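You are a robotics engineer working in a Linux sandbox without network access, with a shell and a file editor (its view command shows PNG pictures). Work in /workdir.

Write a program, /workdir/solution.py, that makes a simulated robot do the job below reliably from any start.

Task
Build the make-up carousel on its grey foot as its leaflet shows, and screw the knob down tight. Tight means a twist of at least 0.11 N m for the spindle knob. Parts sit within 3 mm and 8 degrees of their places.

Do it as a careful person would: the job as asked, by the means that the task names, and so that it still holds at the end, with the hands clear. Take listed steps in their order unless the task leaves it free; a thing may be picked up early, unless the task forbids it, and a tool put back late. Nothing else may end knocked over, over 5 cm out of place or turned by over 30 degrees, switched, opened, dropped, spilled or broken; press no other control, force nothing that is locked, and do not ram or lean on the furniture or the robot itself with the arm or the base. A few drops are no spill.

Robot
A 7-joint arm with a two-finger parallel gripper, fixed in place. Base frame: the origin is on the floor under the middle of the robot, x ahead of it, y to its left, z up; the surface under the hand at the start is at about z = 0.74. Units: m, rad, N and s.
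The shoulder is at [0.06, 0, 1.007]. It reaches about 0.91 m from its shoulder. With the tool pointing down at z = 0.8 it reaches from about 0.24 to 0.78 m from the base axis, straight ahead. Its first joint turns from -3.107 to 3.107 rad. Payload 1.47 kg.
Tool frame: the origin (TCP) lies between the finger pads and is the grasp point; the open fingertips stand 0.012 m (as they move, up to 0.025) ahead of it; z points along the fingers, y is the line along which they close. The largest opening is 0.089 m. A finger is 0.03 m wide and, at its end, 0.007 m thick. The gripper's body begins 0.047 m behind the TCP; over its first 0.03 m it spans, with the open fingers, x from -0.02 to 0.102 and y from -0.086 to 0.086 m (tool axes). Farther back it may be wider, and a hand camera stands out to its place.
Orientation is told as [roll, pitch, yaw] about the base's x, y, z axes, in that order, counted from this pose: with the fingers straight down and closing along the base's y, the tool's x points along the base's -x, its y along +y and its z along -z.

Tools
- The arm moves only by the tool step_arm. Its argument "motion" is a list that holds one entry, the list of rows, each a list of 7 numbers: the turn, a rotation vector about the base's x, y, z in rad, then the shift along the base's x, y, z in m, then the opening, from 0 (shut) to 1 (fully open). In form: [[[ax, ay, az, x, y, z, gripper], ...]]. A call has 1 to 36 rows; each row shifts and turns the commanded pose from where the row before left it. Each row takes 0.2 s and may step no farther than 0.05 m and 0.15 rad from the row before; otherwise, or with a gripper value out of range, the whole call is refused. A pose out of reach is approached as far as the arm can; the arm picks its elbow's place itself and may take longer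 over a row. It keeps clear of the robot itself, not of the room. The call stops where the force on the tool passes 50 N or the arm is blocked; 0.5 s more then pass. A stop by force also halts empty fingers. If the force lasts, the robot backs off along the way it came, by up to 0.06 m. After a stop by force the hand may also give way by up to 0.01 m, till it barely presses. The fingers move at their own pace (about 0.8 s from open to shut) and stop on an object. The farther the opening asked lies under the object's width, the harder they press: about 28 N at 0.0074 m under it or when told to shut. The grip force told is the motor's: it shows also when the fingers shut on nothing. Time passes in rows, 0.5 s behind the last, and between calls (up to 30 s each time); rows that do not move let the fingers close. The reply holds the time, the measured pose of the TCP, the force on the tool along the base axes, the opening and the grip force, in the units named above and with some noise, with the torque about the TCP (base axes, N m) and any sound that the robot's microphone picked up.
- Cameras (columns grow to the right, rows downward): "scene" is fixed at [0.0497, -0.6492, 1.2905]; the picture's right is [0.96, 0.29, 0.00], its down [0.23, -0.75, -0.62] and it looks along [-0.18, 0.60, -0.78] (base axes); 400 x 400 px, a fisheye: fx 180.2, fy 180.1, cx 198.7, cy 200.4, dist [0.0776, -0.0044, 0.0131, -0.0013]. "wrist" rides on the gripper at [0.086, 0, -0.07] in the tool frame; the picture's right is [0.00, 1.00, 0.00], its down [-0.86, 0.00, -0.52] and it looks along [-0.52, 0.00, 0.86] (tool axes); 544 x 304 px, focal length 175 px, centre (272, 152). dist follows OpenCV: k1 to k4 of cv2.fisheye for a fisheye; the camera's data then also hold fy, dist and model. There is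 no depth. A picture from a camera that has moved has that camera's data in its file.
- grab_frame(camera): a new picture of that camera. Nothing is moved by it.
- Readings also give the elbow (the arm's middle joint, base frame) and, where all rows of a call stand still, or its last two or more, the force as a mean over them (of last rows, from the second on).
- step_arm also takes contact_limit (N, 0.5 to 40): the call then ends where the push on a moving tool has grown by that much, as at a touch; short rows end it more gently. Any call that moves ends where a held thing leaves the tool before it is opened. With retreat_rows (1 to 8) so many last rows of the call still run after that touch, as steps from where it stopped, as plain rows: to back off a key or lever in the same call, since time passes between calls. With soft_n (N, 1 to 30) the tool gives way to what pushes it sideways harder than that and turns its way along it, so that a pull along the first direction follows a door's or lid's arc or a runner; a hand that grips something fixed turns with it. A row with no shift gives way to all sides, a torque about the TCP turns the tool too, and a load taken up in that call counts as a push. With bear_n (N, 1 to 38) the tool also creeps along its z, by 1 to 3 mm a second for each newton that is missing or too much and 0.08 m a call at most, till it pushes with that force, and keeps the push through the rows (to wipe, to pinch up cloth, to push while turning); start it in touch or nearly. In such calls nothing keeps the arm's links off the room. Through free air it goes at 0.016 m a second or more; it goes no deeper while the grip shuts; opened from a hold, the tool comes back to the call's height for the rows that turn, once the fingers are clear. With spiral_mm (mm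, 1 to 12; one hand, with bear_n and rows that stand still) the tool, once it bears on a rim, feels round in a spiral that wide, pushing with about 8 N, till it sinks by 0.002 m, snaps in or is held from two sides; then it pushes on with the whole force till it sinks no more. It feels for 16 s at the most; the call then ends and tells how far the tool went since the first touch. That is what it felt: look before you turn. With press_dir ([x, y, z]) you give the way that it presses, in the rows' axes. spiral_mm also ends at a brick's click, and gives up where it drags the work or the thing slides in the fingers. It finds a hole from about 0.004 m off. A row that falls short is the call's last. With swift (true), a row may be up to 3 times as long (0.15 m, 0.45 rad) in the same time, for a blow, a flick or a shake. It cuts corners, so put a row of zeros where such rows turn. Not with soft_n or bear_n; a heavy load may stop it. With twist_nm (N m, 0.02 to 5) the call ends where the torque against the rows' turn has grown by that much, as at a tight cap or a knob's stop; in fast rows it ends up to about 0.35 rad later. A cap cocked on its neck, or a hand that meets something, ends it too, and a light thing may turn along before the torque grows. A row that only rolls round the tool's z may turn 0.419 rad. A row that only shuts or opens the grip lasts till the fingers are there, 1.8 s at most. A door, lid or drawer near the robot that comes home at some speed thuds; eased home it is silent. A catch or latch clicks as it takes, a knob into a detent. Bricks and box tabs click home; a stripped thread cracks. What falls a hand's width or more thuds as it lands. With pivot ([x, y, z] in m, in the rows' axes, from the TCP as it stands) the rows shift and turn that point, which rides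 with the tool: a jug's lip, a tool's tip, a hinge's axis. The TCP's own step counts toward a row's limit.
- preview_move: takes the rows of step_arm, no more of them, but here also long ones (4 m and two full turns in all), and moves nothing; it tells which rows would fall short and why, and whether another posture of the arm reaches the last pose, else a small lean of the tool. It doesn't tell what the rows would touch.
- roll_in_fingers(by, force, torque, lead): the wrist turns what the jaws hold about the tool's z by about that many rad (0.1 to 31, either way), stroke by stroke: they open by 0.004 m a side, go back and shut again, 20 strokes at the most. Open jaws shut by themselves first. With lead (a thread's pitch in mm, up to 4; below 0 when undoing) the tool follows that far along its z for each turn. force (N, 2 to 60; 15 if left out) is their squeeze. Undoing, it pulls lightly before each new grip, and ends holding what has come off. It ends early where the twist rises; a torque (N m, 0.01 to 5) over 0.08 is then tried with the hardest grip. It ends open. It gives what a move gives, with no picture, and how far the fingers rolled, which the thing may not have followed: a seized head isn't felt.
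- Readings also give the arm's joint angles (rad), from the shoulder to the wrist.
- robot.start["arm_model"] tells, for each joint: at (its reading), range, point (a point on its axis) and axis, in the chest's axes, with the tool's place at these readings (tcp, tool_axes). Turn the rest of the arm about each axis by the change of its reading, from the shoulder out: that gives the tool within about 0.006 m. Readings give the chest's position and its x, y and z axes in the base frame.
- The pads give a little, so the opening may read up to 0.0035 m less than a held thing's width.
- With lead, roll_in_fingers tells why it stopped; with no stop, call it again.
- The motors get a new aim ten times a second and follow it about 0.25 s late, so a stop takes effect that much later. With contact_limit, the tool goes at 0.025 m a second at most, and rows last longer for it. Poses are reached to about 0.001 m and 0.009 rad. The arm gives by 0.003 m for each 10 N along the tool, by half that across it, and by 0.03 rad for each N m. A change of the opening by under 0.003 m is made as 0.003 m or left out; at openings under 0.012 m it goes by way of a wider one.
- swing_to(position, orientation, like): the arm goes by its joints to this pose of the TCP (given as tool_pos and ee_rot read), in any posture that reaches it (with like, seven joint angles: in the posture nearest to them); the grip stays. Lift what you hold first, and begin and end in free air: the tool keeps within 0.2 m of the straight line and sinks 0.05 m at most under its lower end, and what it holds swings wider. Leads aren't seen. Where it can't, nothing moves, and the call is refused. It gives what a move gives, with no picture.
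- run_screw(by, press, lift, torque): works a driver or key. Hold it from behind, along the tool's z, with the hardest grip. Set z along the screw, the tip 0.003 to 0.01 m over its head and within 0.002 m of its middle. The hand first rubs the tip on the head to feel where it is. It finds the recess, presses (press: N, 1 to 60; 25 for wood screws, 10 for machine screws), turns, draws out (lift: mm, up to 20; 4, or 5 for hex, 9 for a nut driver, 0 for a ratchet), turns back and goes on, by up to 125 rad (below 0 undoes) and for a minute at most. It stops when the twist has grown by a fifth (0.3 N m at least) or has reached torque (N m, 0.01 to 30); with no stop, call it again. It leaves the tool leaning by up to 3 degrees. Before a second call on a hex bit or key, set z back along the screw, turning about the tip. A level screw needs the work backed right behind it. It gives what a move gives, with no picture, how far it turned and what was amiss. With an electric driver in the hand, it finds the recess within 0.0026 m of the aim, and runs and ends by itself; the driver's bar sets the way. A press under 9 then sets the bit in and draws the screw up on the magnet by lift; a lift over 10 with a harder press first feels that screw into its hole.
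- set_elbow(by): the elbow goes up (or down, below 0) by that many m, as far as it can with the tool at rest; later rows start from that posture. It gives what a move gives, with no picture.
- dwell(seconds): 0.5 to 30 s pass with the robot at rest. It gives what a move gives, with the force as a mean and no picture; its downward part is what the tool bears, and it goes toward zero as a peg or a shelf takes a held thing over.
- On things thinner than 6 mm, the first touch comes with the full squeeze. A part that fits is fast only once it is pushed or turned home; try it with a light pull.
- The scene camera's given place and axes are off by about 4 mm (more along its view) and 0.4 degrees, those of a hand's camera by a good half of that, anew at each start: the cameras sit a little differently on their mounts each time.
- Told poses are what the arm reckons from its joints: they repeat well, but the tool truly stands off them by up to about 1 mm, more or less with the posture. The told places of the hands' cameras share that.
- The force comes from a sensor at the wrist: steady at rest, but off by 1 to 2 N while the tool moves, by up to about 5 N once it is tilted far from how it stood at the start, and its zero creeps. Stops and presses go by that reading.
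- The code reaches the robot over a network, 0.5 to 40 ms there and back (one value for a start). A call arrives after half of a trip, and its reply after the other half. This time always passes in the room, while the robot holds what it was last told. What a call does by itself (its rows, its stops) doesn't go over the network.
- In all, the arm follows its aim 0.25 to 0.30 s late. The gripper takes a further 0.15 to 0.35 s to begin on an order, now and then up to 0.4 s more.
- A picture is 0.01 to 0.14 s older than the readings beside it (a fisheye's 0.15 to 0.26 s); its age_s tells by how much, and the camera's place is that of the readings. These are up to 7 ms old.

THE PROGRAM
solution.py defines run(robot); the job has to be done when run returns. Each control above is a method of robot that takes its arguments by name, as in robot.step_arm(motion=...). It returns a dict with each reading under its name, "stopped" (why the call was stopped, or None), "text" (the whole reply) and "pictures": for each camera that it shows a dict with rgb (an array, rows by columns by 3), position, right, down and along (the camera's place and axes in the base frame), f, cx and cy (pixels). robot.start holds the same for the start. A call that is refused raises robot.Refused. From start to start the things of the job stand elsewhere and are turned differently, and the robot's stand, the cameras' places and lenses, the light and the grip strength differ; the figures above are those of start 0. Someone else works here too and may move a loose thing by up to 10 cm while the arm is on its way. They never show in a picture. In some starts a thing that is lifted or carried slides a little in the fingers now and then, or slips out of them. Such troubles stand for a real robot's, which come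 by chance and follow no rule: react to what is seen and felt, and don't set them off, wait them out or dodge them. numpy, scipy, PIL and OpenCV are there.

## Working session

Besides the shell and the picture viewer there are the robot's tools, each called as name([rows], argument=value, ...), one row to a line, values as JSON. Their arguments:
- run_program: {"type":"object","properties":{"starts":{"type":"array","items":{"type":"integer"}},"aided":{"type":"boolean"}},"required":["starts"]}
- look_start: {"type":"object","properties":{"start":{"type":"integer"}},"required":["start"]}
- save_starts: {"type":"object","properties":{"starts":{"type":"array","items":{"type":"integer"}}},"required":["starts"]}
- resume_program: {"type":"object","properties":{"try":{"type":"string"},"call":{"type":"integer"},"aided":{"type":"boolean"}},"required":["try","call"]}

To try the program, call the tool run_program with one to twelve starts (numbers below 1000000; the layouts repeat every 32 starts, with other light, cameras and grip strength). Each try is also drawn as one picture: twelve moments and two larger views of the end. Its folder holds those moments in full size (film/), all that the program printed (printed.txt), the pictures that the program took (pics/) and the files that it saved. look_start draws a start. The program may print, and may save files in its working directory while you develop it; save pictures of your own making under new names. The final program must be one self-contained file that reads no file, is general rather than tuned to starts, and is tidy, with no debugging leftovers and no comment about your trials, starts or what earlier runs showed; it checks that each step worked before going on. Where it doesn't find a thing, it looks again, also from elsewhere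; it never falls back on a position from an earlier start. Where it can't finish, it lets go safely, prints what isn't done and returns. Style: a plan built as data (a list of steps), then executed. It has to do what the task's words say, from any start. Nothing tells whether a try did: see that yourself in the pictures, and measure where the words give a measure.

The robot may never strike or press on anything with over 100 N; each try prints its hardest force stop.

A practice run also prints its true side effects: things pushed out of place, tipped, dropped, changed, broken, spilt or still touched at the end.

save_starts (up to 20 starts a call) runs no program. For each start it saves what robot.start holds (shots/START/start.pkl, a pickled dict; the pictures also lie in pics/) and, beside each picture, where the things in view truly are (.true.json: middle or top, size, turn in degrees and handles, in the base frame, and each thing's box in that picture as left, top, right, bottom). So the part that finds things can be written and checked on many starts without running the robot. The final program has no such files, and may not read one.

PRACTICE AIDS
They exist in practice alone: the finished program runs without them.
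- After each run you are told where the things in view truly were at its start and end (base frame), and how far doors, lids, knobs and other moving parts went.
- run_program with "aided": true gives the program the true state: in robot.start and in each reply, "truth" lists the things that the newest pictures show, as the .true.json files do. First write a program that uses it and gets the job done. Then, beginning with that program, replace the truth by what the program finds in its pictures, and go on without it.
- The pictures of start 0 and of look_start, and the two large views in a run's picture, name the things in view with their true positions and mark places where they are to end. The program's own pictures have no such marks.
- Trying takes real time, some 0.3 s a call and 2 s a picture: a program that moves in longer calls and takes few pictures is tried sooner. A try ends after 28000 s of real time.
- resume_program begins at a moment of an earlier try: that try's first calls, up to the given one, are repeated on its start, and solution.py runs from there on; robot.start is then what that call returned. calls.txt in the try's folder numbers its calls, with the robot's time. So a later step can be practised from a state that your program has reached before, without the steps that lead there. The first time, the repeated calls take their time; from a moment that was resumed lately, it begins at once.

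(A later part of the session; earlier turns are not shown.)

```bash
cd /workdir && ls && wc -l src/*.py
```

```text
build.sh
data
dev.py
e0.pkl
exp
geo.py
geo2.py
lib0.py
pics
runs
shots
solution.py
src
start0
t1.py
t2.py
t3.py
t4.py
t5.py
t6.py
t7.py
v
  115 src/a_base.py
  107 src/b_arm.py
  169 src/c_shapes.py
  197 src/d_vision.py
  112 src/e_scene.py
   70 src/f_grasp.py
  455 src/g_build.py
   49 src/z_debug.py
 1274 total
```

```bash
cd /workdir && cat src/a_base.py src/b_arm.py src/c_shapes.py
```

```text
from dataclasses import dataclass
from functools import cached_property, lru_cache
from typing import Callable, NamedTuple

import cv2
import numpy as np
from scipy import ndimage
from scipy.spatial.transform import Rotation

# Lengths are in millimetres and angles in radians, except in the calls to the robot.
TABLE = 740.0
SHOULDER = np.array([60.0, 0.0, 1007.0])
UP = np.array([0.0, 0.0, 1.0])
FINGERS_DOWN = np.diag([-1.0, 1.0, -1.0])
FULL_OPENING = 89.0


class Trouble(Exception):
    """A step did not go as planned."""


def wrap(angle, period=2 * np.pi):
    return (angle + period / 2) % period - period / 2


def unit(vector):
    return vector / np.linalg.norm(vector, axis=-1, keepdims=True)


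def turn(vector):
    return Rotation.from_rotvec(vector).as_matrix()


def turn_vector(matrix):
    return Rotation.from_matrix(matrix).as_rotvec()


def spin(angle):
    c, s = np.cos(angle), np.sin(angle)
    return np.array([[c, -s, 0.0], [s, c, 0.0], [0.0, 0.0, 1.0]])


def toward(angle):
    return np.array([np.cos(angle), np.sin(angle), 0.0])


def bearing(vector):
    return float(np.arctan2(vector[1], vector[0]))


def apart(a, b):
    """Distance between two points, seen from above."""
    return float(np.hypot(a[0] - b[0], a[1] - b[1]))


def azimuth(point):
    return bearing(np.asarray(point)[:2] - SHOULDER[:2])


def swing_between(a, b):
    """The rotation vector that takes the direction a onto b by the shortest way."""
    axis = np.cross(a, b)
    size = np.linalg.norm(axis)
    return axis * (np.arctan2(size, a @ b) / size if size > 1e-9 else 0.0)


class Pose:
    """A place p and axes R; poses are chained with @ and applied to points by calling them."""

    def __init__(self, p=(0, 0, 0), R=None):
        self.p = np.array(p, float)
        self.R = np.eye(3) if R is None else np.array(R, float)

    def __matmul__(self, other):
        return Pose(self.p + self.R @ other.p, self.R @ other.R)

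    def __call__(self, points):
        return np.asarray(points, float) @ self.R.T + self.p

    def inverse(self):
        return Pose(-self.R.T @ self.p, self.R.T)

    def shifted(self, by):
        return Pose(self.p + by, self.R)

    def raised(self, by):
        return self.shifted(by * UP)

    def between(self, other, share):
        return Pose(self.p + share * (other.p - self.p), turn(share * turn_vector(other.R @ self.R.T)) @ self.R)

    def at_height(self, z):
        return Pose([self.p[0], self.p[1], z], self.R)

    @property
    def yaw(self):
        return bearing(self.R[:, 0])

    @property
    def tilt(self):
        return float(np.arccos(np.clip(self.R[2, 2], -1, 1)))


def standing(place, yaw=0.0, z=TABLE):
    return Pose([place[0], place[1], z], spin(yaw))


def hand_axes(heading, pitch=0.0, roll=0.0):
    """Tool axes with the camera looking along heading; pitch swings the fingertips that way."""
    return spin(heading) @ turn([0, -pitch, 0]) @ turn([roll, 0, 0]) @ FINGERS_DOWN


def heading_and_lean(R):
    lean = swing_between(-UP, R[:, 2])
    return bearing(-(turn(-lean) @ R)[:, 0]), lean


# ---------------------------------------------------------------- the arm

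ROW_SHIFT, ROW_TURN, MOST_ROWS = 45.0, 0.14, 36
HAND_LENGTH, WRIST_OFFSET, ARM_REACH, ARM_FOLDED = 247.0, 76.0, 640.0, 100.0


def line(start, goal, stride=ROW_SHIFT):
    """Poses on the straight way from start to goal, one for each row."""
    angle = np.linalg.norm(turn_vector(goal.R @ start.R.T))
    count = int(max(1, np.ceil(np.linalg.norm(goal.p - start.p) / stride), np.ceil(angle / ROW_TURN)))
    return [start.between(goal, (k + 1) / count) for k in range(count)]


def twist(pose):
    """The camera's heading against the arm's, from 0 to 2 pi; the last joint's range ends at both."""
    return (heading_and_lean(pose.R)[0] - azimuth(pose.p)) % (2 * np.pi)


def polar(radius, side, z, R):
    return Pose(SHOULDER * [1, 1, 0] + radius * toward(side) + z * UP, R)


def arc(start, goal, first_twist):
    """Poses on a way round the shoulder on which the last joint stays within its range."""
    first, last = [np.r_[apart(pose.p, SHOULDER), azimuth(pose.p), pose.p[2], angle, spin(-azimuth(pose.p)) @ heading_and_lean(pose.R)[1]]
                   for pose, angle in ((start, first_twist), (goal, twist(goal)))]
    poses = [start]
    count = int(1 + max(abs(last - first) / [40, 40 / max(first[0], last[0]), 40, 0.12, 0.12, 0.12, 0.12]))
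    for k in range(count):
        radius, side, z, angle, *lean = first + (k + 1) / count * (last - first)
        poses += line(poses[-1], polar(radius, side, z, turn(spin(side) @ lean) @ hand_axes(side + angle)))
    return poses[1:]


def wrist_place(pose):
    along = pose.R[:, 2]
    back = pose.p - HAND_LENGTH * along
    outward = toward(azimuth(back))
    return back - WRIST_OFFSET * unit(outward - (outward @ along) * along)


def spare_reach(pose):
    wrist = wrist_place(pose)
    outward = (wrist - SHOULDER) @ toward(azimuth(pose.p))
    return min(ARM_REACH - np.linalg.norm(wrist - SHOULDER), outward - ARM_FOLDED)


class Arm:
    """Moves the tool and keeps track of its commanded pose (aim) and its measured pose."""

    def __init__(self, robot):
        self.robot = robot
        self.note(robot.start)
        self.aim, self.jaws = self.pose, FULL_OPENING

    def note(self, reply):
        self.reply = reply
        R = Rotation.from_euler("xyz", reply["ee_rot"]).as_matrix() @ FINGERS_DOWN
        self.pose = Pose(1000 * np.array(reply["tool_pos"]), R)
        self.force = np.array(reply.get("mean force", reply["wrist_force"]))
        self.opening = 1000 * reply["opening"]

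    @property
    def twist(self):
        by_joint = np.pi - self.reply["joint angles"][6]
        return by_joint + wrap(twist(self.aim) - by_joint)

    def rows(self, poses):
        return [[[*map(float, turn_vector(b.R @ a.R.T)), *map(float, (b.p - a.p) / 1000), self.jaws / FULL_OPENING]
                 for a, b in zip([self.aim, *poses], poses)]]

    def follow(self, poses, **options):
        """Goes through the poses, one a row; tells whether the last one was reached."""
        for first in range(0, len(poses), MOST_ROWS):
            part = poses[first:first + MOST_ROWS]
            self.note(self.robot.step_arm(motion=self.rows(part), **options))
            if "on the row's line" in self.reply["text"]:
                way = part[-1].p - self.aim.p
                self.aim = self.aim.between(part[-1], np.clip((self.pose.p - self.aim.p) @ way / max(way @ way, 1e-9), 0, 1))
                return False
            if self.reply["stopped"] or "out of reach" in self.reply["text"]:
                self.aim = self.pose
                return False
            self.aim = part[-1]
        return True

    def go(self, poses):
        """A move through free air; what the arm then reads corrects the aim a little."""
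        if not self.follow(poses + poses[-1:] * 2):
            raise Trouble(self.reply["stopped"] or "a pose was out of reach")
        self.aim = self.aim.between(self.pose, 0.4)

    def go_straight(self, goal, stride=ROW_SHIFT):
        self.go(line(self.aim, goal, stride))

    def feel(self, goal, limit, stride=2.0):
        """A slow, straight move that ends at a touch; tells whether the goal was reached."""
        return self.follow(line(self.aim, goal, stride), contact_limit=limit)

    def rest(self):
        self.follow([self.aim] * 3)

    def set_jaws(self, opening):
        self.jaws = float(opening)
        self.rest()


# ---------------------------------------------------------------- the shapes of the parts and of the hand

def ring(radius, z, middle=(0, 0)):
    count = int(np.clip(2.2 * radius, 16, 120))
    angles = np.arange(count) * 2 * np.pi / count
    c, s, zero = np.cos(angles), np.sin(angles), np.zeros(count)
    return np.c_[middle[0] + radius * c, middle[1] + radius * s, zero + z, -s, c, zero]


def stroke(a, b):
    a, b = np.array(a, float), np.array(b, float)
    length = np.linalg.norm(b - a)
    steps = np.linspace(1.5, length - 1.5, int(max(3, length / 2.5)))[:, None]
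    return np.c_[a + steps * unit(b - a), np.tile(unit(b - a), (len(steps), 1))]


def repeated(count, edges, first=0.0):
    spins = [spin(first + k * 2 * np.pi / count) for k in range(count)]
    return [np.c_[edge[:, :3] @ R.T, edge[:, 3:] @ R.T] for R in spins for edge in edges]


def tube(points, inner, outer, low, high):
    radius = np.hypot(points[..., 0], points[..., 1])
    return (radius >= inner) & (radius < outer) & (points[..., 2] > low) & (points[..., 2] < high)


def folded(points, count, first=0.0):
    """Points turned into the sector about +x of a shape with count equal sectors."""
    angle = wrap(np.arctan2(points[..., 1], points[..., 0]) - first, 2 * np.pi / count)
    radius = np.hypot(points[..., 0], points[..., 1])
    return np.stack([radius * np.cos(angle), radius * np.sin(angle), points[..., 2]], -1)


class Shape:
    """A part's solid, its sharp edges (point and tangent) and its round walls (radius, low, high)."""

    def __init__(self, name, radius, height, order, solid, edges, walls=()):
        self.name, self.radius, self.height, self.order, self.solid, self.walls = name, radius, height, order, solid, walls
        self.edges = np.vstack(edges) if edges else np.zeros((0, 6))
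        span = np.arange(-radius + 0.5, radius, 2.0)
        lattice = np.stack(np.meshgrid(span, span, np.arange(0.5, height, 2.0)), -1)
        filled = solid(lattice)
        self.cloud = lattice[filled & ~ndimage.binary_erosion(filled)]

    def outline(self, eye):
        """All edges that may show from the point eye, in the shape's axes."""
        edges = [self.edges]
        for radius, low, high in self.walls:
            spread = np.arccos(min(1.0, radius / max(np.hypot(eye[0], eye[1]), 1e-6)))
            for side in (bearing(eye) - spread, bearing(eye) + spread):
                edges.append(stroke(radius * toward(side) + low * UP, radius * toward(side) + high * UP))
        return np.vstack(edges)


class Sphere(Shape):
    def outline(self, eye):
        middle = self.radius * UP
        R = turn(swing_between(UP, unit(eye - middle)))
        circle = ring(self.radius, 0.0)
        return np.c_[circle[:, :3] @ R.T + middle, circle[:, 3:] @ R.T]


class Group(Shape):
    """Things that are taken as one shape."""

    def __init__(self, things):
        self.name, self.things = "carousel", things
        self.radius = max(thing.shape.radius for thing in things)
        self.height = max(thing.pose.p[2] + thing.shape.height for thing in things)

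    def solid(self, points):
        return np.any([inside(thing.shape, thing.pose.inverse()(points)) for thing in self.things], 0)

    def outline(self, eye):
        outlines = [(thing.pose, thing.shape.outline(thing.pose.inverse()(eye))) for thing in self.things if thing.shape is not BALL]
        return np.vstack([np.c_[pose(edges[:, :3]), edges[:, 3:] @ pose.R.T] for pose, edges in outlines])


@dataclass(eq=False)
class Thing:
    shape: Shape
    pose: Pose


def inside(shape, points):
    near = (np.abs(points[..., :2]).max(-1) < shape.radius) & (points[..., 2] > 0) & (points[..., 2] < shape.height)
    near[near] = shape.solid(points[near])
    return near


PLATE, SEAT_TOP, SEAT_CIRCLE, SPINDLE_STEP, SPINDLE_TOP = 12.0, 20.0, 48.0, 134.0, 144.0
DISH_FLOOR, COLUMN_SHOULDER, GROOVE_ROOT, DECK_FLOOR, HOLE_CIRCLE, CUP_STEP = 4.0, 85.4, 9.0, 4.5, 44.0, 20.0
DIVIDER_OUTLINE = np.array([(-36, 0), (36, 0), (36, 33), (21.5, 52.5), (4, 60), (-36, 60)], float)

FOOT = Shape(
    "foot", 70.0, SPINDLE_TOP, 6,
    lambda P: (tube(P, 0, 70, 0, PLATE) | tube(P, 0, 5, 0, SPINDLE_STEP) | tube(P, 0, 4, 0, SPINDLE_TOP)
               | tube(folded(P, 6) - [SEAT_CIRCLE, 0, 0], 9, 11.5, 0, SEAT_TOP)),
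    [ring(70, PLATE - 2), ring(70, 0)] + repeated(6, [ring(r, SEAT_TOP, (SEAT_CIRCLE, 0)) for r in (9, 11.5)]),
    [(5, PLATE, SPINDLE_STEP), (4, SPINDLE_STEP, SPINDLE_TOP)])
BALL = Sphere("ball", 8.0, 16.0, 0, lambda P: np.linalg.norm(P - 8 * UP, axis=-1) < 8, [])
DISH = Shape(
    "dish", 85.0, 24.0, 0,
    lambda P: tube(P, 5.3, 85, 0, DISH_FLOOR) | tube(P, 82, 85, 0, 24),
    [ring(85, 24), ring(82, 24), ring(82, DISH_FLOOR), ring(85, 0), ring(5.3, DISH_FLOOR), ring(5.3, 0)])
COLUMN = Shape(
    "column", 20.0, 91.0, 4,
    lambda P: ((tube(P, 5.3, 20, 0, COLUMN_SHOULDER) & ((np.abs(P[..., :2]).min(-1) > 2.2) | tube(P, 0, GROOVE_ROOT, 0, 91)))
               | (tube(P, 5.3, 20, 0, 91) & (np.abs(P[..., :2]).max(-1) < 8.5))),
    [edge[np.abs(edge[:, :2]).min(1) > 3.5] for edge in (ring(20, COLUMN_SHOULDER), ring(20, 0))] + [ring(5.3, 91)]
    + repeated(4, [stroke((8.5, -8.5, 91), (8.5, 8.5, 91))]
               + [stroke((GROOVE_ROOT, y, COLUMN_SHOULDER), (20, y, COLUMN_SHOULDER)) for y in (-2.2, 2.2)]
               + [stroke((19.9, y, 0), (19.9, y, COLUMN_SHOULDER)) for y in (-2.2, 2.2)]),
    [(20, 0, COLUMN_SHOULDER)])
DIVIDER = Shape(
    "divider", 36.0, 60.0, 1,
    lambda P: ((np.abs(P[..., 0]) < 36) & (np.abs(P[..., 1]) < 2) & (P[..., 2] > 0)
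               & (P[..., 2] < np.interp(P[..., 0], *DIVIDER_OUTLINE[:1:-1].T))),
    [stroke((a[0], y, a[1]), (b[0], y, b[1])) for a, b in zip(DIVIDER_OUTLINE, np.roll(DIVIDER_OUTLINE, -1, 0)) for y in (-2, 2)]
    + [stroke((x, -2.5, z), (x, 2.5, z)) for x, z in DIVIDER_OUTLINE])
DECK = Shape(
    "deck", 70.0, 16.0, 4,
    lambda P: (tube(P, 66.7, 69.8, 0, 16)
               | (tube(P, 0, 69.8, 0, DECK_FLOOR) & (np.abs(P[..., :2]).max(-1) > 8.8)
                  & ~tube(folded(P, 4, np.pi / 4) - [HOLE_CIRCLE, 0, 0], 0, 17, 0, 16))),
    [ring(69.8, 16), ring(66.7, 16), ring(66.7, DECK_FLOOR), ring(69.8, 0)]
    + repeated(4, [ring(17, z, (HOLE_CIRCLE, 0)) for z in (0, DECK_FLOOR)], np.pi / 4)
    + repeated(4, [stroke((8.8, -8.8, z), (8.8, 8.8, z)) for z in (0, DECK_FLOOR)]))
COLLAR = Shape(
    "collar", 14.0, 10.0, 0, lambda P: tube(P, 5.5, 14, 0, 10),
    [ring(14, 10), ring(14, 0), ring(5.5, 10)], [(14, 0, 10)])
KNOB = Shape(
    "knob", 15.0, 27.0, 0,
    lambda P: tube(P, 0, 8, 0, 10) | tube(P, 0, np.minimum(14.8, 39 - P[..., 2]), 10, 27),
    [ring(12, 27), ring(14.8, 24), ring(14.8, 10), ring(8, 0)], [(14.8, 10, 24), (8, 0, 10)])
CUP = Shape(
    "cup", 19.2, 45.0, 0,
    lambda P: tube(P, 0, 16.5, 0, 3) | tube(P, 14, 16.5, 0, CUP_STEP + 2) | tube(P, 16.5, 19.2, CUP_STEP, 45),
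    [ring(19.2, 45), ring(16.6, 45), ring(19.2, CUP_STEP), ring(16.5, 0)], [(19.2, CUP_STEP, 45), (16.5, 0, CUP_STEP)])


def fingertip(opening):
    """How far the fingertips stand ahead of the TCP; they swing on links 55 mm long."""
    return np.sqrt(55.0 ** 2 - (opening / 2 - 9) ** 2) - 30.0


def hand_blocks(opening):
    """The hand as blocks in the tool's axes, each between two rectangles (x0, x1, y0, y1, z)."""
    pad, tip = opening / 2, fingertip(opening)
    knuckle = 58 + 0.32 * opening
    finger = [(-15, 15, pad, pad + 7, tip), (-15, 15, pad, pad + 9, tip - 28), (-16, 16, pad + 1, pad + 16, tip - 42),
              (-18, 18, pad + 2, pad + 33, tip - 56), (-18, 18, pad, knuckle, tip - 65), (-20, 20, 10, knuckle, -80)]
    mirrored = [(x0, x1, -y1, -y0, z) for x0, x1, y0, y1, z in finger]
    body = [(-20, 20, -30, 30, -46), (-28, 28, -56, 56, -76), (-28, 28, -56, 56, -102), (-42, 42, -52, 52, -112), (-48, 48, -48, 48, -290)]
    plug = [(-58, -20, -22, 22, -78), (-58, -20, -22, 22, -130)]
    camera = [(84, 102, -22, 22, -62), (68, 110, -22, 22, -76), (68, 110, -22, 22, -104), (30, 110, -22, 22, -112), (30, 110, -22, 22, -130)]
    return [pair for chain in (finger, mirrored, body, plug, camera) for pair in zip(chain, chain[1:])]


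def block_points(block, spacing):
    """Points on the faces of a block; its corners alone where the spacing is wide."""
    a, b = np.array(block, float)
    sizes = np.array([max(a[1] - a[0], b[1] - b[0]), max(a[3] - a[2], b[3] - b[2]), abs(a[4] - b[4])])
    steps = np.stack(np.meshgrid(*[np.linspace(0, 1, int(np.ceil(size / spacing)) + 1) for size in sizes]), -1).reshape(-1, 3)
    u, v, w = steps[((steps == 0) | (steps == 1)).any(1)].T
    x0, x1, y0, y1, z = (a + w[:, None] * (b - a)).T
    return np.c_[x0 + u * (x1 - x0), y0 + v * (y1 - y0), z]
```

```bash
cd /workdir && cat src/d_vision.py src/e_scene.py src/f_grasp.py
```

```text
# ---------------------------------------------------------------- pictures, and fitting shapes to their edges

def camera_pose(picture):
    axes = np.c_[picture["right"], picture["down"], picture["along"]]
    return Pose(1000 * np.array(picture["position"]), Rotation.from_matrix(axes).as_matrix())


def tones(rgb):
    """Red and blue against green, and brightness, as logarithms: shade changes the last alone."""
    red, green, blue = np.moveaxis(np.log(np.asarray(rgb, np.float32) + 8), -1, 0)
    return np.stack([red - green, blue - green, green], -1)


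def step(value, low, high):
    return np.clip((value - low) / (high - low), 0, 1)


class Camera:
    """What is learnt about the hand's camera: its true seat on the mount and the table's colour in it."""

    def __init__(self, picture, tool):
        self.mount = tool.inverse() @ camera_pose(picture)
        self.seat = Pose()
        self.wood_samples = []
        self.wood = np.array([0.2, -0.33, 5.1], np.float32)

    def learn_wood(self, rgb):
        seen = tones(rgb[:170:3, ::3]).reshape(-1, 3)
        red, blue, light = seen.T
        self.wood_samples.append(seen[(red > 0) & (red < 0.36) & (blue < -0.15) & (blue > -0.55) & (light > 4.7)])
        samples = np.vstack(self.wood_samples)
        if len(samples) > 300:
            self.wood = np.median(samples, 0)


class View:
    """One picture of the hand's camera."""

    def __init__(self, picture, camera, opening):
        self.camera, self.opening = camera, opening
        self.rgb = np.asarray(picture["rgb"])
        self.focal, self.centre = picture["f"], np.array([picture["cx"], picture["cy"]]) - 0.5
        self.told = camera_pose(picture)
        self.tool = self.told @ camera.mount.inverse()
        smooth = cv2.GaussianBlur(self.rgb.astype(np.float32), (0, 0), 0.6)
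        self.signal = smooth @ np.float32([[0.3, 1.2, 0], [0.5, -1.2, -1.2], [0.2, 0, 1.2]]) / float(np.exp(camera.wood[2]))
        self.clear = self.past_the_hand()

    @property
    def pose(self):
        return self.told @ self.camera.seat

    def past_the_hand(self):
        mask = np.zeros(self.rgb.shape[:2], np.uint8)
        for block in hand_blocks(self.opening)[:10]:
            corners = self.project(self.tool(block_points(block, 1e3)))[0]
            cv2.fillConvexPoly(mask, cv2.convexHull(np.round(corners).astype(np.int32)), 1)
        mask[int(0.9 * len(mask)):] = 1
        return 1 - cv2.dilate(mask, np.ones((3, 3), np.uint8), borderType=cv2.BORDER_CONSTANT, borderValue=1)

    def project(self, points):
        local = self.pose.inverse()(points)
        depth = np.maximum(local[..., 2], 1.0)
        return local[..., :2] / depth[..., None] * self.focal + self.centre, depth

    def pick(self, image, pixels, mode=cv2.INTER_LINEAR):
        """The image's values at rows of pixels; zero outside of it."""
        pixels = np.clip(pixels, -9, 9999).astype(np.float32)
        values = cv2.remap(image, pixels.reshape(-1, pixels.shape[-2], 2), None, mode)
        return values.reshape(pixels.shape[:-1] + image.shape[2:])

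    def shows(self, pixels):
        return self.pick(self.clear, pixels, cv2.INTER_NEAREST) > 0

    @cached_property
    def colours(self):
        """For each pixel, how much it looks like each of the materials on the table."""
        smooth = cv2.GaussianBlur(self.rgb.astype(np.float32), (0, 0), 0.8)
        red, blue, light = np.moveaxis(tones(smooth) - self.camera.wood, -1, 0)
        warm = red + 0.45 * np.maximum(blue, -0.05)
        warm = np.where(smooth[..., 0] > 243, np.maximum(warm, 0), warm)
        lit = step(light, -1.9, -1.5)
        neutral = step(-np.abs(warm + 0.07), -0.17, -0.12)
        return {
            "wood": step(-np.abs(warm), -0.11, -0.07) * step(-blue, -0.17, -0.11) * step(blue, -0.33, -0.25) * step(light, -1.2, -0.9),
            "brown": step(warm, 0.0, 0.05) * step(-blue, -0.28, -0.2) * step(blue, -0.1, -0.02) * step(-light, 0.2, 0.4) * lit,
            "green": step(-red, 0.33, 0.45) * step(-blue, -0.36, -0.28) * lit,
            "pink": step(warm, 0.1, 0.2) * step(blue, 0.18, 0.28),
            "grey": step(blue, 0.14, 0.24) * step(-blue, -0.52, -0.44) * neutral * lit,
            "white": step(blue, 0.1, 0.2) * neutral * step(light, -0.15, 0.12),
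            "black": step(blue, 0.04, 0.14) * step(-warm, -0.15, -0.08) * step(-light, 0.25, 0.55),
            "brass": np.maximum(step(-blue, 0.14, 0.3) * lit, step(smooth[..., 1], 225, 245) * step(light, 0.2, 0.3)),
            "steel": 5 * np.clip(0.6 * blue - red, -0.1, 0.22),
        }


def hidden(points, eye, bodies):
    """Which points are screened from the eye by one of the bodies (shape, pose)."""
    rays = points[:, None] + unit(eye - points)[:, None] * np.r_[np.arange(1.5, 40, 1.5), np.arange(40, 200, 2.5)][:, None]
    return np.any([inside(shape, pose.inverse()(rays)).any(1) for shape, pose in bodies], 0)


def seen_edges(view, shape, pose, others=()):
    """The shape's edges (in its own axes) that the view shows."""
    eye = view.pose.p
    edges = shape.outline(pose.inverse()(eye))
    points = pose(edges[:, :3])
    keep = view.shows(view.project(points)[0])
    keep[keep] = ~hidden(points[keep], eye, [(shape, pose), *others])
    return edges[keep]


def edge_normals(view, pose, edges):
    points = pose(edges[:, :3])
    pixels = view.project(points)[0]
    along = unit(view.project(points + 0.1 * edges[:, 3:] @ pose.R.T)[0] - pixels + 1e-12)
    return points, pixels, np.c_[-along[:, 1], along[:, 0]]


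def strength(contrast):
    return contrast ** 2 / (contrast ** 2 + 0.07 ** 2)


def search(views, shape, pose, span, yaws=(0.0,), others=()):
    """The level shift within span, and the turn among yaws, at which the shape's edges show best."""
    spacing = max(0.8, 0.7 * min(view.project(pose.p[None])[1][0] / view.focal for view in views))
    steps = np.arange(-np.ceil(span / spacing), np.ceil(span / spacing) + 1) * spacing
    shifts = np.array([(x, y, 0) for x in steps for y in steps if np.hypot(x, y) <= span + spacing / 2])
    best = (-1.0, pose)
    for yaw in yaws:
        turned, total, count = Pose(pose.p, spin(yaw) @ pose.R), np.zeros(len(shifts)), 1e-9
        for view in views:
            edges = seen_edges(view, shape, turned, others)
            if len(edges):
                points, _, normals = edge_normals(view, turned, edges[::1 + len(edges) // 200])
                pixels = view.project(points + shifts[:, None])[0]
                change = view.pick(view.signal, pixels + 0.6 * normals) - view.pick(view.signal, pixels - 0.6 * normals)
                total += (np.sqrt(np.minimum(np.linalg.norm(change, axis=-1), 0.3)) * view.shows(pixels)).sum(1)
                count += len(points)
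        if total.max() / count > best[0]:
            best = (total.max() / count, turned.shifted(shifts[total.argmax()]))
    return best[1]


def match(view, pose, edges, reach):
    """For each edge point: how far off the picture's edge is (pixels), how clear it is, and how the pixel moves with the point."""
    points, pixels, normals = edge_normals(view, pose, edges)
    offsets = np.arange(-reach - 1, reach + 1.01, 0.25)
    profile = view.pick(view.signal, pixels[:, None] + offsets[:, None] * normals[:, None], cv2.INTER_CUBIC)
    contrast = np.linalg.norm(profile[:, 4:] - profile[:, :-4], axis=-1)
    before, here, after, offsets = contrast[:, :-2], contrast[:, 1:-1], contrast[:, 2:], offsets[3:-3]
    merit = (here > before) * (here >= after) * np.sqrt(here) * np.exp(-(offsets / reach) ** 2)
    best = (np.arange(len(points)), merit.argmax(1))
    error = offsets[best[1]] + 0.125 * (before - after)[best] / np.minimum((before - 2 * here + after)[best], -1e-9)
    weight = strength(here[best]) * (merit[best] > 0)
    slope = np.c_[normals * view.focal, -(normals * (pixels - view.centre)).sum(1)] / view.project(points)[1][:, None]
    return points, np.where(weight > 0, error, 0.0), weight, slope @ view.pose.R.T


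LEVEL = (5, 5, 1e-3, 1e-5, 1e-5, 0.2)
REACHES = (3, 2.5, 2, 1.5, 1.5, 1.2, 1.2)


def fit(views, bodies, slack=LEVEL, others=(), reaches=REACHES, frame=None, camera_slack=None):
    """Moves the bodies (shape, pose) onto their edges in the views, and with camera_slack the camera on its mount too.

    slack is the expected error of each pose: a shift and a turn in the axes of frame, about its origin.
    Gives the new poses and, for each, the share of its edges that the pictures confirm.
    """
    camera, poses = views[0].camera, [pose for _, pose in bodies]
    stiffness = 1 / np.r_[np.tile(slack, len(bodies)), camera_slack or (1e-6,) * 6] ** 2
    moved = np.zeros(len(stiffness))
    for number, reach in enumerate(reaches):
        if number in (0, len(reaches) // 2):
            edges = [[seen_edges(view, shape, pose, others) for view in views] for (shape, _), pose in zip(bodies, poses)]
        matrix, vector, support = np.diag(stiffness), -stiffness * moved, np.zeros((len(bodies), 2))
        frames = [frame or Pose(pose.p) for pose in poses]
        for k, (pose, about) in enumerate(zip(poses, frames)):
            for view, visible in zip(views, edges[k]):
                if len(visible):
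                    points, error, weight, slope = match(view, pose, visible, reach)
                    support[k] += (weight * (np.abs(error) < 0.8)).sum(), len(error)
                    weight = weight / (1 + (3 * error / reach) ** 2) ** 2 / 0.6 ** 2
                    rows = np.zeros((len(error), len(moved)))
                    rows[:, 6 * k:6 * k + 6] = np.c_[slope @ about.R, np.cross(points - about.p, slope) @ about.R]
                    rows[:, -6:] = -np.c_[slope @ view.pose.R, np.cross(points - view.pose.p, slope) @ view.pose.R]
                    matrix += rows.T @ (rows * weight[:, None])
                    vector += rows.T @ (weight * error)
        change = np.linalg.solve(matrix, vector)
        moved += change
        nudges = [Pose(part[:3], turn(part[3:])) for part in change.reshape(-1, 6)]
        poses = [about @ nudge @ about.inverse() @ pose for about, nudge, pose in zip(frames, nudges, poses)]
        if camera_slack:
            camera.seat = camera.seat @ nudges[-1]
    return poses, support[:, 0] / np.maximum(support[:, 1], 12)


# ---------------------------------------------------------------- finding things on the table

RACK_FLOOR, RACK_TOP = 5.0, 16.0


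class Grid:
    """Square cells over a piece of the table."""

    def __init__(self, middle, half, cell):
        self.cell, self.count = cell, 2 * int(half / cell) + 1
        self.corner = np.array(middle[:2], float) - cell * (self.count // 2)
        self.places = self.corner + cell * np.stack(np.meshgrid(*[np.arange(self.count)] * 2), -1)

    def cells(self, points):
        column, row = np.moveaxis(np.clip(np.round((points[..., :2] - self.corner) / self.cell).astype(int), 0, self.count - 1), -1, 0)
        return row, column

    def distances(self, point):
        return np.linalg.norm(self.places - point[:2], axis=-1)

    def lay(self, view, image, height):
        """The image as it lies on the level plane that high over the table."""
        plane = np.c_[[self.cell, 0, 0], [0, self.cell, 0], np.r_[self.corner, TABLE + height] - view.pose.p]
        local = view.pose.R.T @ plane
        lens = np.array([[view.focal, 0, view.centre[0]], [0, view.focal, view.centre[1]], [0, 0, 1]])
        laid = cv2.warpPerspective(image.astype(np.float32), lens @ local, (self.count,) * 2, flags=cv2.INTER_LINEAR | cv2.WARP_INVERSE_MAP)
        steps = np.arange(self.count)
        return laid * (local[2, 0] * steps + local[2, 1] * steps[:, None] + local[2, 2] > 1)

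    def agreed(self, views, material, height):
        """How much the views agree that the material is at that height; near and steep views count most."""
        total = weight = 0.0
        for view in views:
            drop = max(view.pose.p[2] - TABLE - height, 1.0)
            share = self.lay(view, view.clear, height) * drop / np.hypot(self.distances(view.pose.p), drop) ** 3 * 400 ** 2
            total, weight = total + share * self.lay(view, view.colours[material], height), weight + share
        return (total / (weight + 0.15)).astype(np.float32)

    def mean_over(self, values, region):
        """The mean of values over a region about each cell; the region is a test of x and y."""
        x, y = np.meshgrid(*[self.cell * np.arange(-int(110 / self.cell), int(110 / self.cell) + 1)] * 2)
        kernel = region(x, y).astype(np.float32)
        rim = min(np.flatnonzero(kernel.any(0) | kernel.any(1))[0], len(kernel) - 1 - np.flatnonzero(kernel.any(0) | kernel.any(1))[-1])
        kernel = kernel[rim:len(kernel) - rim, rim:len(kernel) - rim]
        return cv2.filter2D(values, -1, kernel / kernel.sum())


def band(inner, outer, sector=None):
    def region(x, y):
        inside = (np.hypot(x, y) >= inner) & (np.hypot(x, y) <= outer)
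        return inside if sector is None else inside & (np.abs(wrap(np.arctan2(y, x) - sector * np.pi / 4)) < 0.5)
    return region


def strip(yaw, x0, x1, y0, y1):
    def region(x, y):
        along, across = x * np.cos(yaw) + y * np.sin(yaw), y * np.cos(yaw) - x * np.sin(yaw)
        return (along >= x0) & (along <= x1) & (across >= y0) & (across <= y1)
    return region


# For each round part: its material, the height of its face, the ring that shows the material and the ring that does not.
FACES = {
    FOOT: ("grey", 12, (0, 64), (76, 88)), DISH: ("green", 12, (0, 80), (92, 102)), DECK: ("green", 10, (0, 66), (76, 84)),
    CUP: ("pink", 45, (0, 18), (25, 32)), COLUMN: ("white", 86, (7, 18), (24, 31)), COLLAR: ("black", 10, (6, 13), (18, 25)),
    KNOB: ("brass", 25, (0, 12), (20, 27)), BALL: ("steel", 8, (0, 5.5), (11, 17))}


def likeness(grid, views, shape):
    """For each cell, how much the views look as if the shape stood there, and with which yaw."""
    wood = grid.agreed(views, "wood", 0)
    if shape is DIVIDER:
        white, rack = grid.agreed(views, "white", 65), grid.agreed(views, "brown", RACK_TOP)
        yaws = np.arange(32) * np.pi / 16
        scores = [grid.mean_over(white, strip(yaw, -34, 8, -2.5, 2.5))
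                  - np.maximum(grid.mean_over(white, strip(yaw, -34, 8, 8, 16)), grid.mean_over(white, strip(yaw, -34, 8, -16, -8)))
                  - 0.3 * grid.mean_over(white, strip(yaw, -54, -40, -3, 3)) for yaw in yaws]
        scores = [score * step(grid.mean_over(rack, strip(yaw, -40, 40, -18, 18)), 0.0, 0.25) for score, yaw in zip(scores, yaws)]
        return np.max(scores, 0), yaws[np.argmax(scores, 0)]
    material, height, inner, outer = FACES[shape]
    face = grid.agreed(views, material, height)
    round_it = np.sort([grid.mean_over(face, band(*outer, sector)) for sector in range(8)], 0)
    score = grid.mean_over(face, band(*inner)) - (round_it[-2:] if shape is BALL else round_it[-5:]).mean(0)
    on_table = step(grid.mean_over(wood, band(shape.radius + 6, shape.radius + 36)), 0.1, 0.35)
    return score * on_table, np.zeros(score.shape)


def disc(radius):
    return cv2.getStructuringElement(cv2.MORPH_ELLIPSE, (2 * radius + 1,) * 2)


def table_top(grid, views):
    """The cells of the table: the rectangle about the largest stretch of wood."""
    patches, count = ndimage.label(ndimage.binary_opening(grid.agreed(views, "wood", 0) > 0.5, np.ones((3, 3))))
    table = np.zeros(patches.shape, np.uint8)
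    if count:
        largest = patches == 1 + np.bincount(patches.ravel())[1:].argmax()
        outline = cv2.boxPoints(cv2.minAreaRect(np.argwhere(largest)[:, ::-1].astype(np.float32)))
        cv2.fillConvexPoly(table, np.round(outline).astype(np.int32), 1)
    return table


def obstacle_heights(grid, views):
    """For each cell, the lowest height at which the views see past it, to the table or to a low wooden block."""
    heights = np.full((grid.count,) * 2, 300.0, np.float32)
    for level in (280, 250, 220, 200, 180, 160, 140, 120, 100, 85, 70, 55, 45, 35, 25, RACK_TOP):
        past = [(np.maximum(view.colours["wood"], view.colours["brown"]) > 0.5) * view.clear for view in views]
        heights[sum(grid.lay(view, image, level) for view, image in zip(views, past)) > 1.5] = level
    heights[(grid.agreed(views, "wood", 0) > 0.5) & (grid.agreed(views, "brown", RACK_TOP) < 0.3)] = 0
    return heights


# ---------------------------------------------------------------- choosing poses for the hand

class Grip(NamedTuple):
    width: float  # of what lies between the pads
    play: float  # how much wider the jaws stand on the way in
    squeeze: float  # how much narrower they are told to shut
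    level: float  # the height of the gripped spot on the part
    depth: float  # how far the fingertips reach below that spot
    rim: float = 0.0  # the radius of the wall, for parts that are taken by their wall


GRIPS = {
    BALL: Grip(16, 14, 9, 8, 6), DISH: Grip(3, 15, 3, 16, 9, 83.5), COLUMN: Grip(39, 18, 9, 73, 15),
    DIVIDER: Grip(4, 14, 4, 48, 12), DECK: Grip(3, 14, 3, 12, 5, 68.2), COLLAR: Grip(28, 16, 9, 6, 4.2),
    KNOB: Grip(29.6, 16, 9, 18, 8), CUP: Grip(38.4, 16, 5.5, 37, 9)}
HEADINGS = np.arange(24) * np.pi / 12
PITCHES = np.radians([0, -12, 12, -24, 24, -36, 36, -46, 46, -56])
MARGINS, CRAMPED = (2, 4, 8, 12, 18), (np.inf, 8.0, 3.0, 1.0, 0.3, 0.0)
CARRY_HEIGHT = 175.0


def grasps(thing, pitch):
    """The tool poses that take the thing with the fingers swung by pitch."""
    grip, sine = GRIPS[thing.shape], abs(np.sin(pitch))
    inset = min(15.0, grip.depth / max(2 * sine, 1e-6))
    pad = [np.sign(pitch) * (15 - inset), 0, fingertip(grip.width) - (grip.depth - inset * sine) / np.cos(pitch)]
    for heading in thing.pose.yaw + (HEADINGS[::12] if thing.shape is DIVIDER else HEADINGS):
        R = hand_axes(heading, pitch)
        for side in (-1, 1) if grip.rim else (0,):
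            yield Pose(thing.pose(grip.level * UP) + side * grip.rim * R[:, 1] - R @ pad, R)


@lru_cache
def hand_points(*openings):
    blocks = {block for opening in openings for block in hand_blocks(opening)}
    return np.vstack([block_points(block, 5.0 if block[1][4] > -150 else 10.0) for block in blocks])


def forearm_points(pose):
    wrist = wrist_place(pose)
    along = unit(SHOULDER - wrist)
    across = unit(np.cross(along, UP))
    distance, angle = [values.reshape(-1, 1) for values in np.meshgrid(np.arange(-50, 250, 10.0), np.linspace(-1.5, 1.5, 17))]
    return wrist + distance * along + 62 * (np.sin(angle) * across - np.cos(angle) * UP)


class Room:
    """How high all that stands on the table is, as it is and widened by each of the margins."""

    def __init__(self, grid, ground, things):
        self.grid, heights = grid, ground.copy()
        for thing in things:
            points = thing.pose(thing.shape.cloud)
            np.maximum.at(heights, grid.cells(points), points[:, 2] + 1 - TABLE)
        self.widened = [cv2.dilate(heights, disc(round(margin / grid.cell))) for margin in MARGINS]

    def gap(self, points):
        """By how many of the margins the points stay clear."""
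        cells, above = self.grid.cells(points), points[:, 2] - TABLE
        return sum(bool((heights[cells] < above).all()) for heights in self.widened)

    def cost(self, pose, hand, top):
        """How awkward it is for the hand to come straight down to the pose from the height top."""
        spare, angle = min(spare_reach(pose), spare_reach(pose.at_height(top))), abs(twist(pose) - np.pi)
        if spare < 0 or angle > 2.95:
            return np.inf
        cramped = CRAMPED[self.gap(np.vstack([pose(hand), forearm_points(pose)]))]
        return cramped + 0.15 * angle + 3 * max(0.0, angle - 2.6) + 0.1 * max(0.0, 15 - spare)
```

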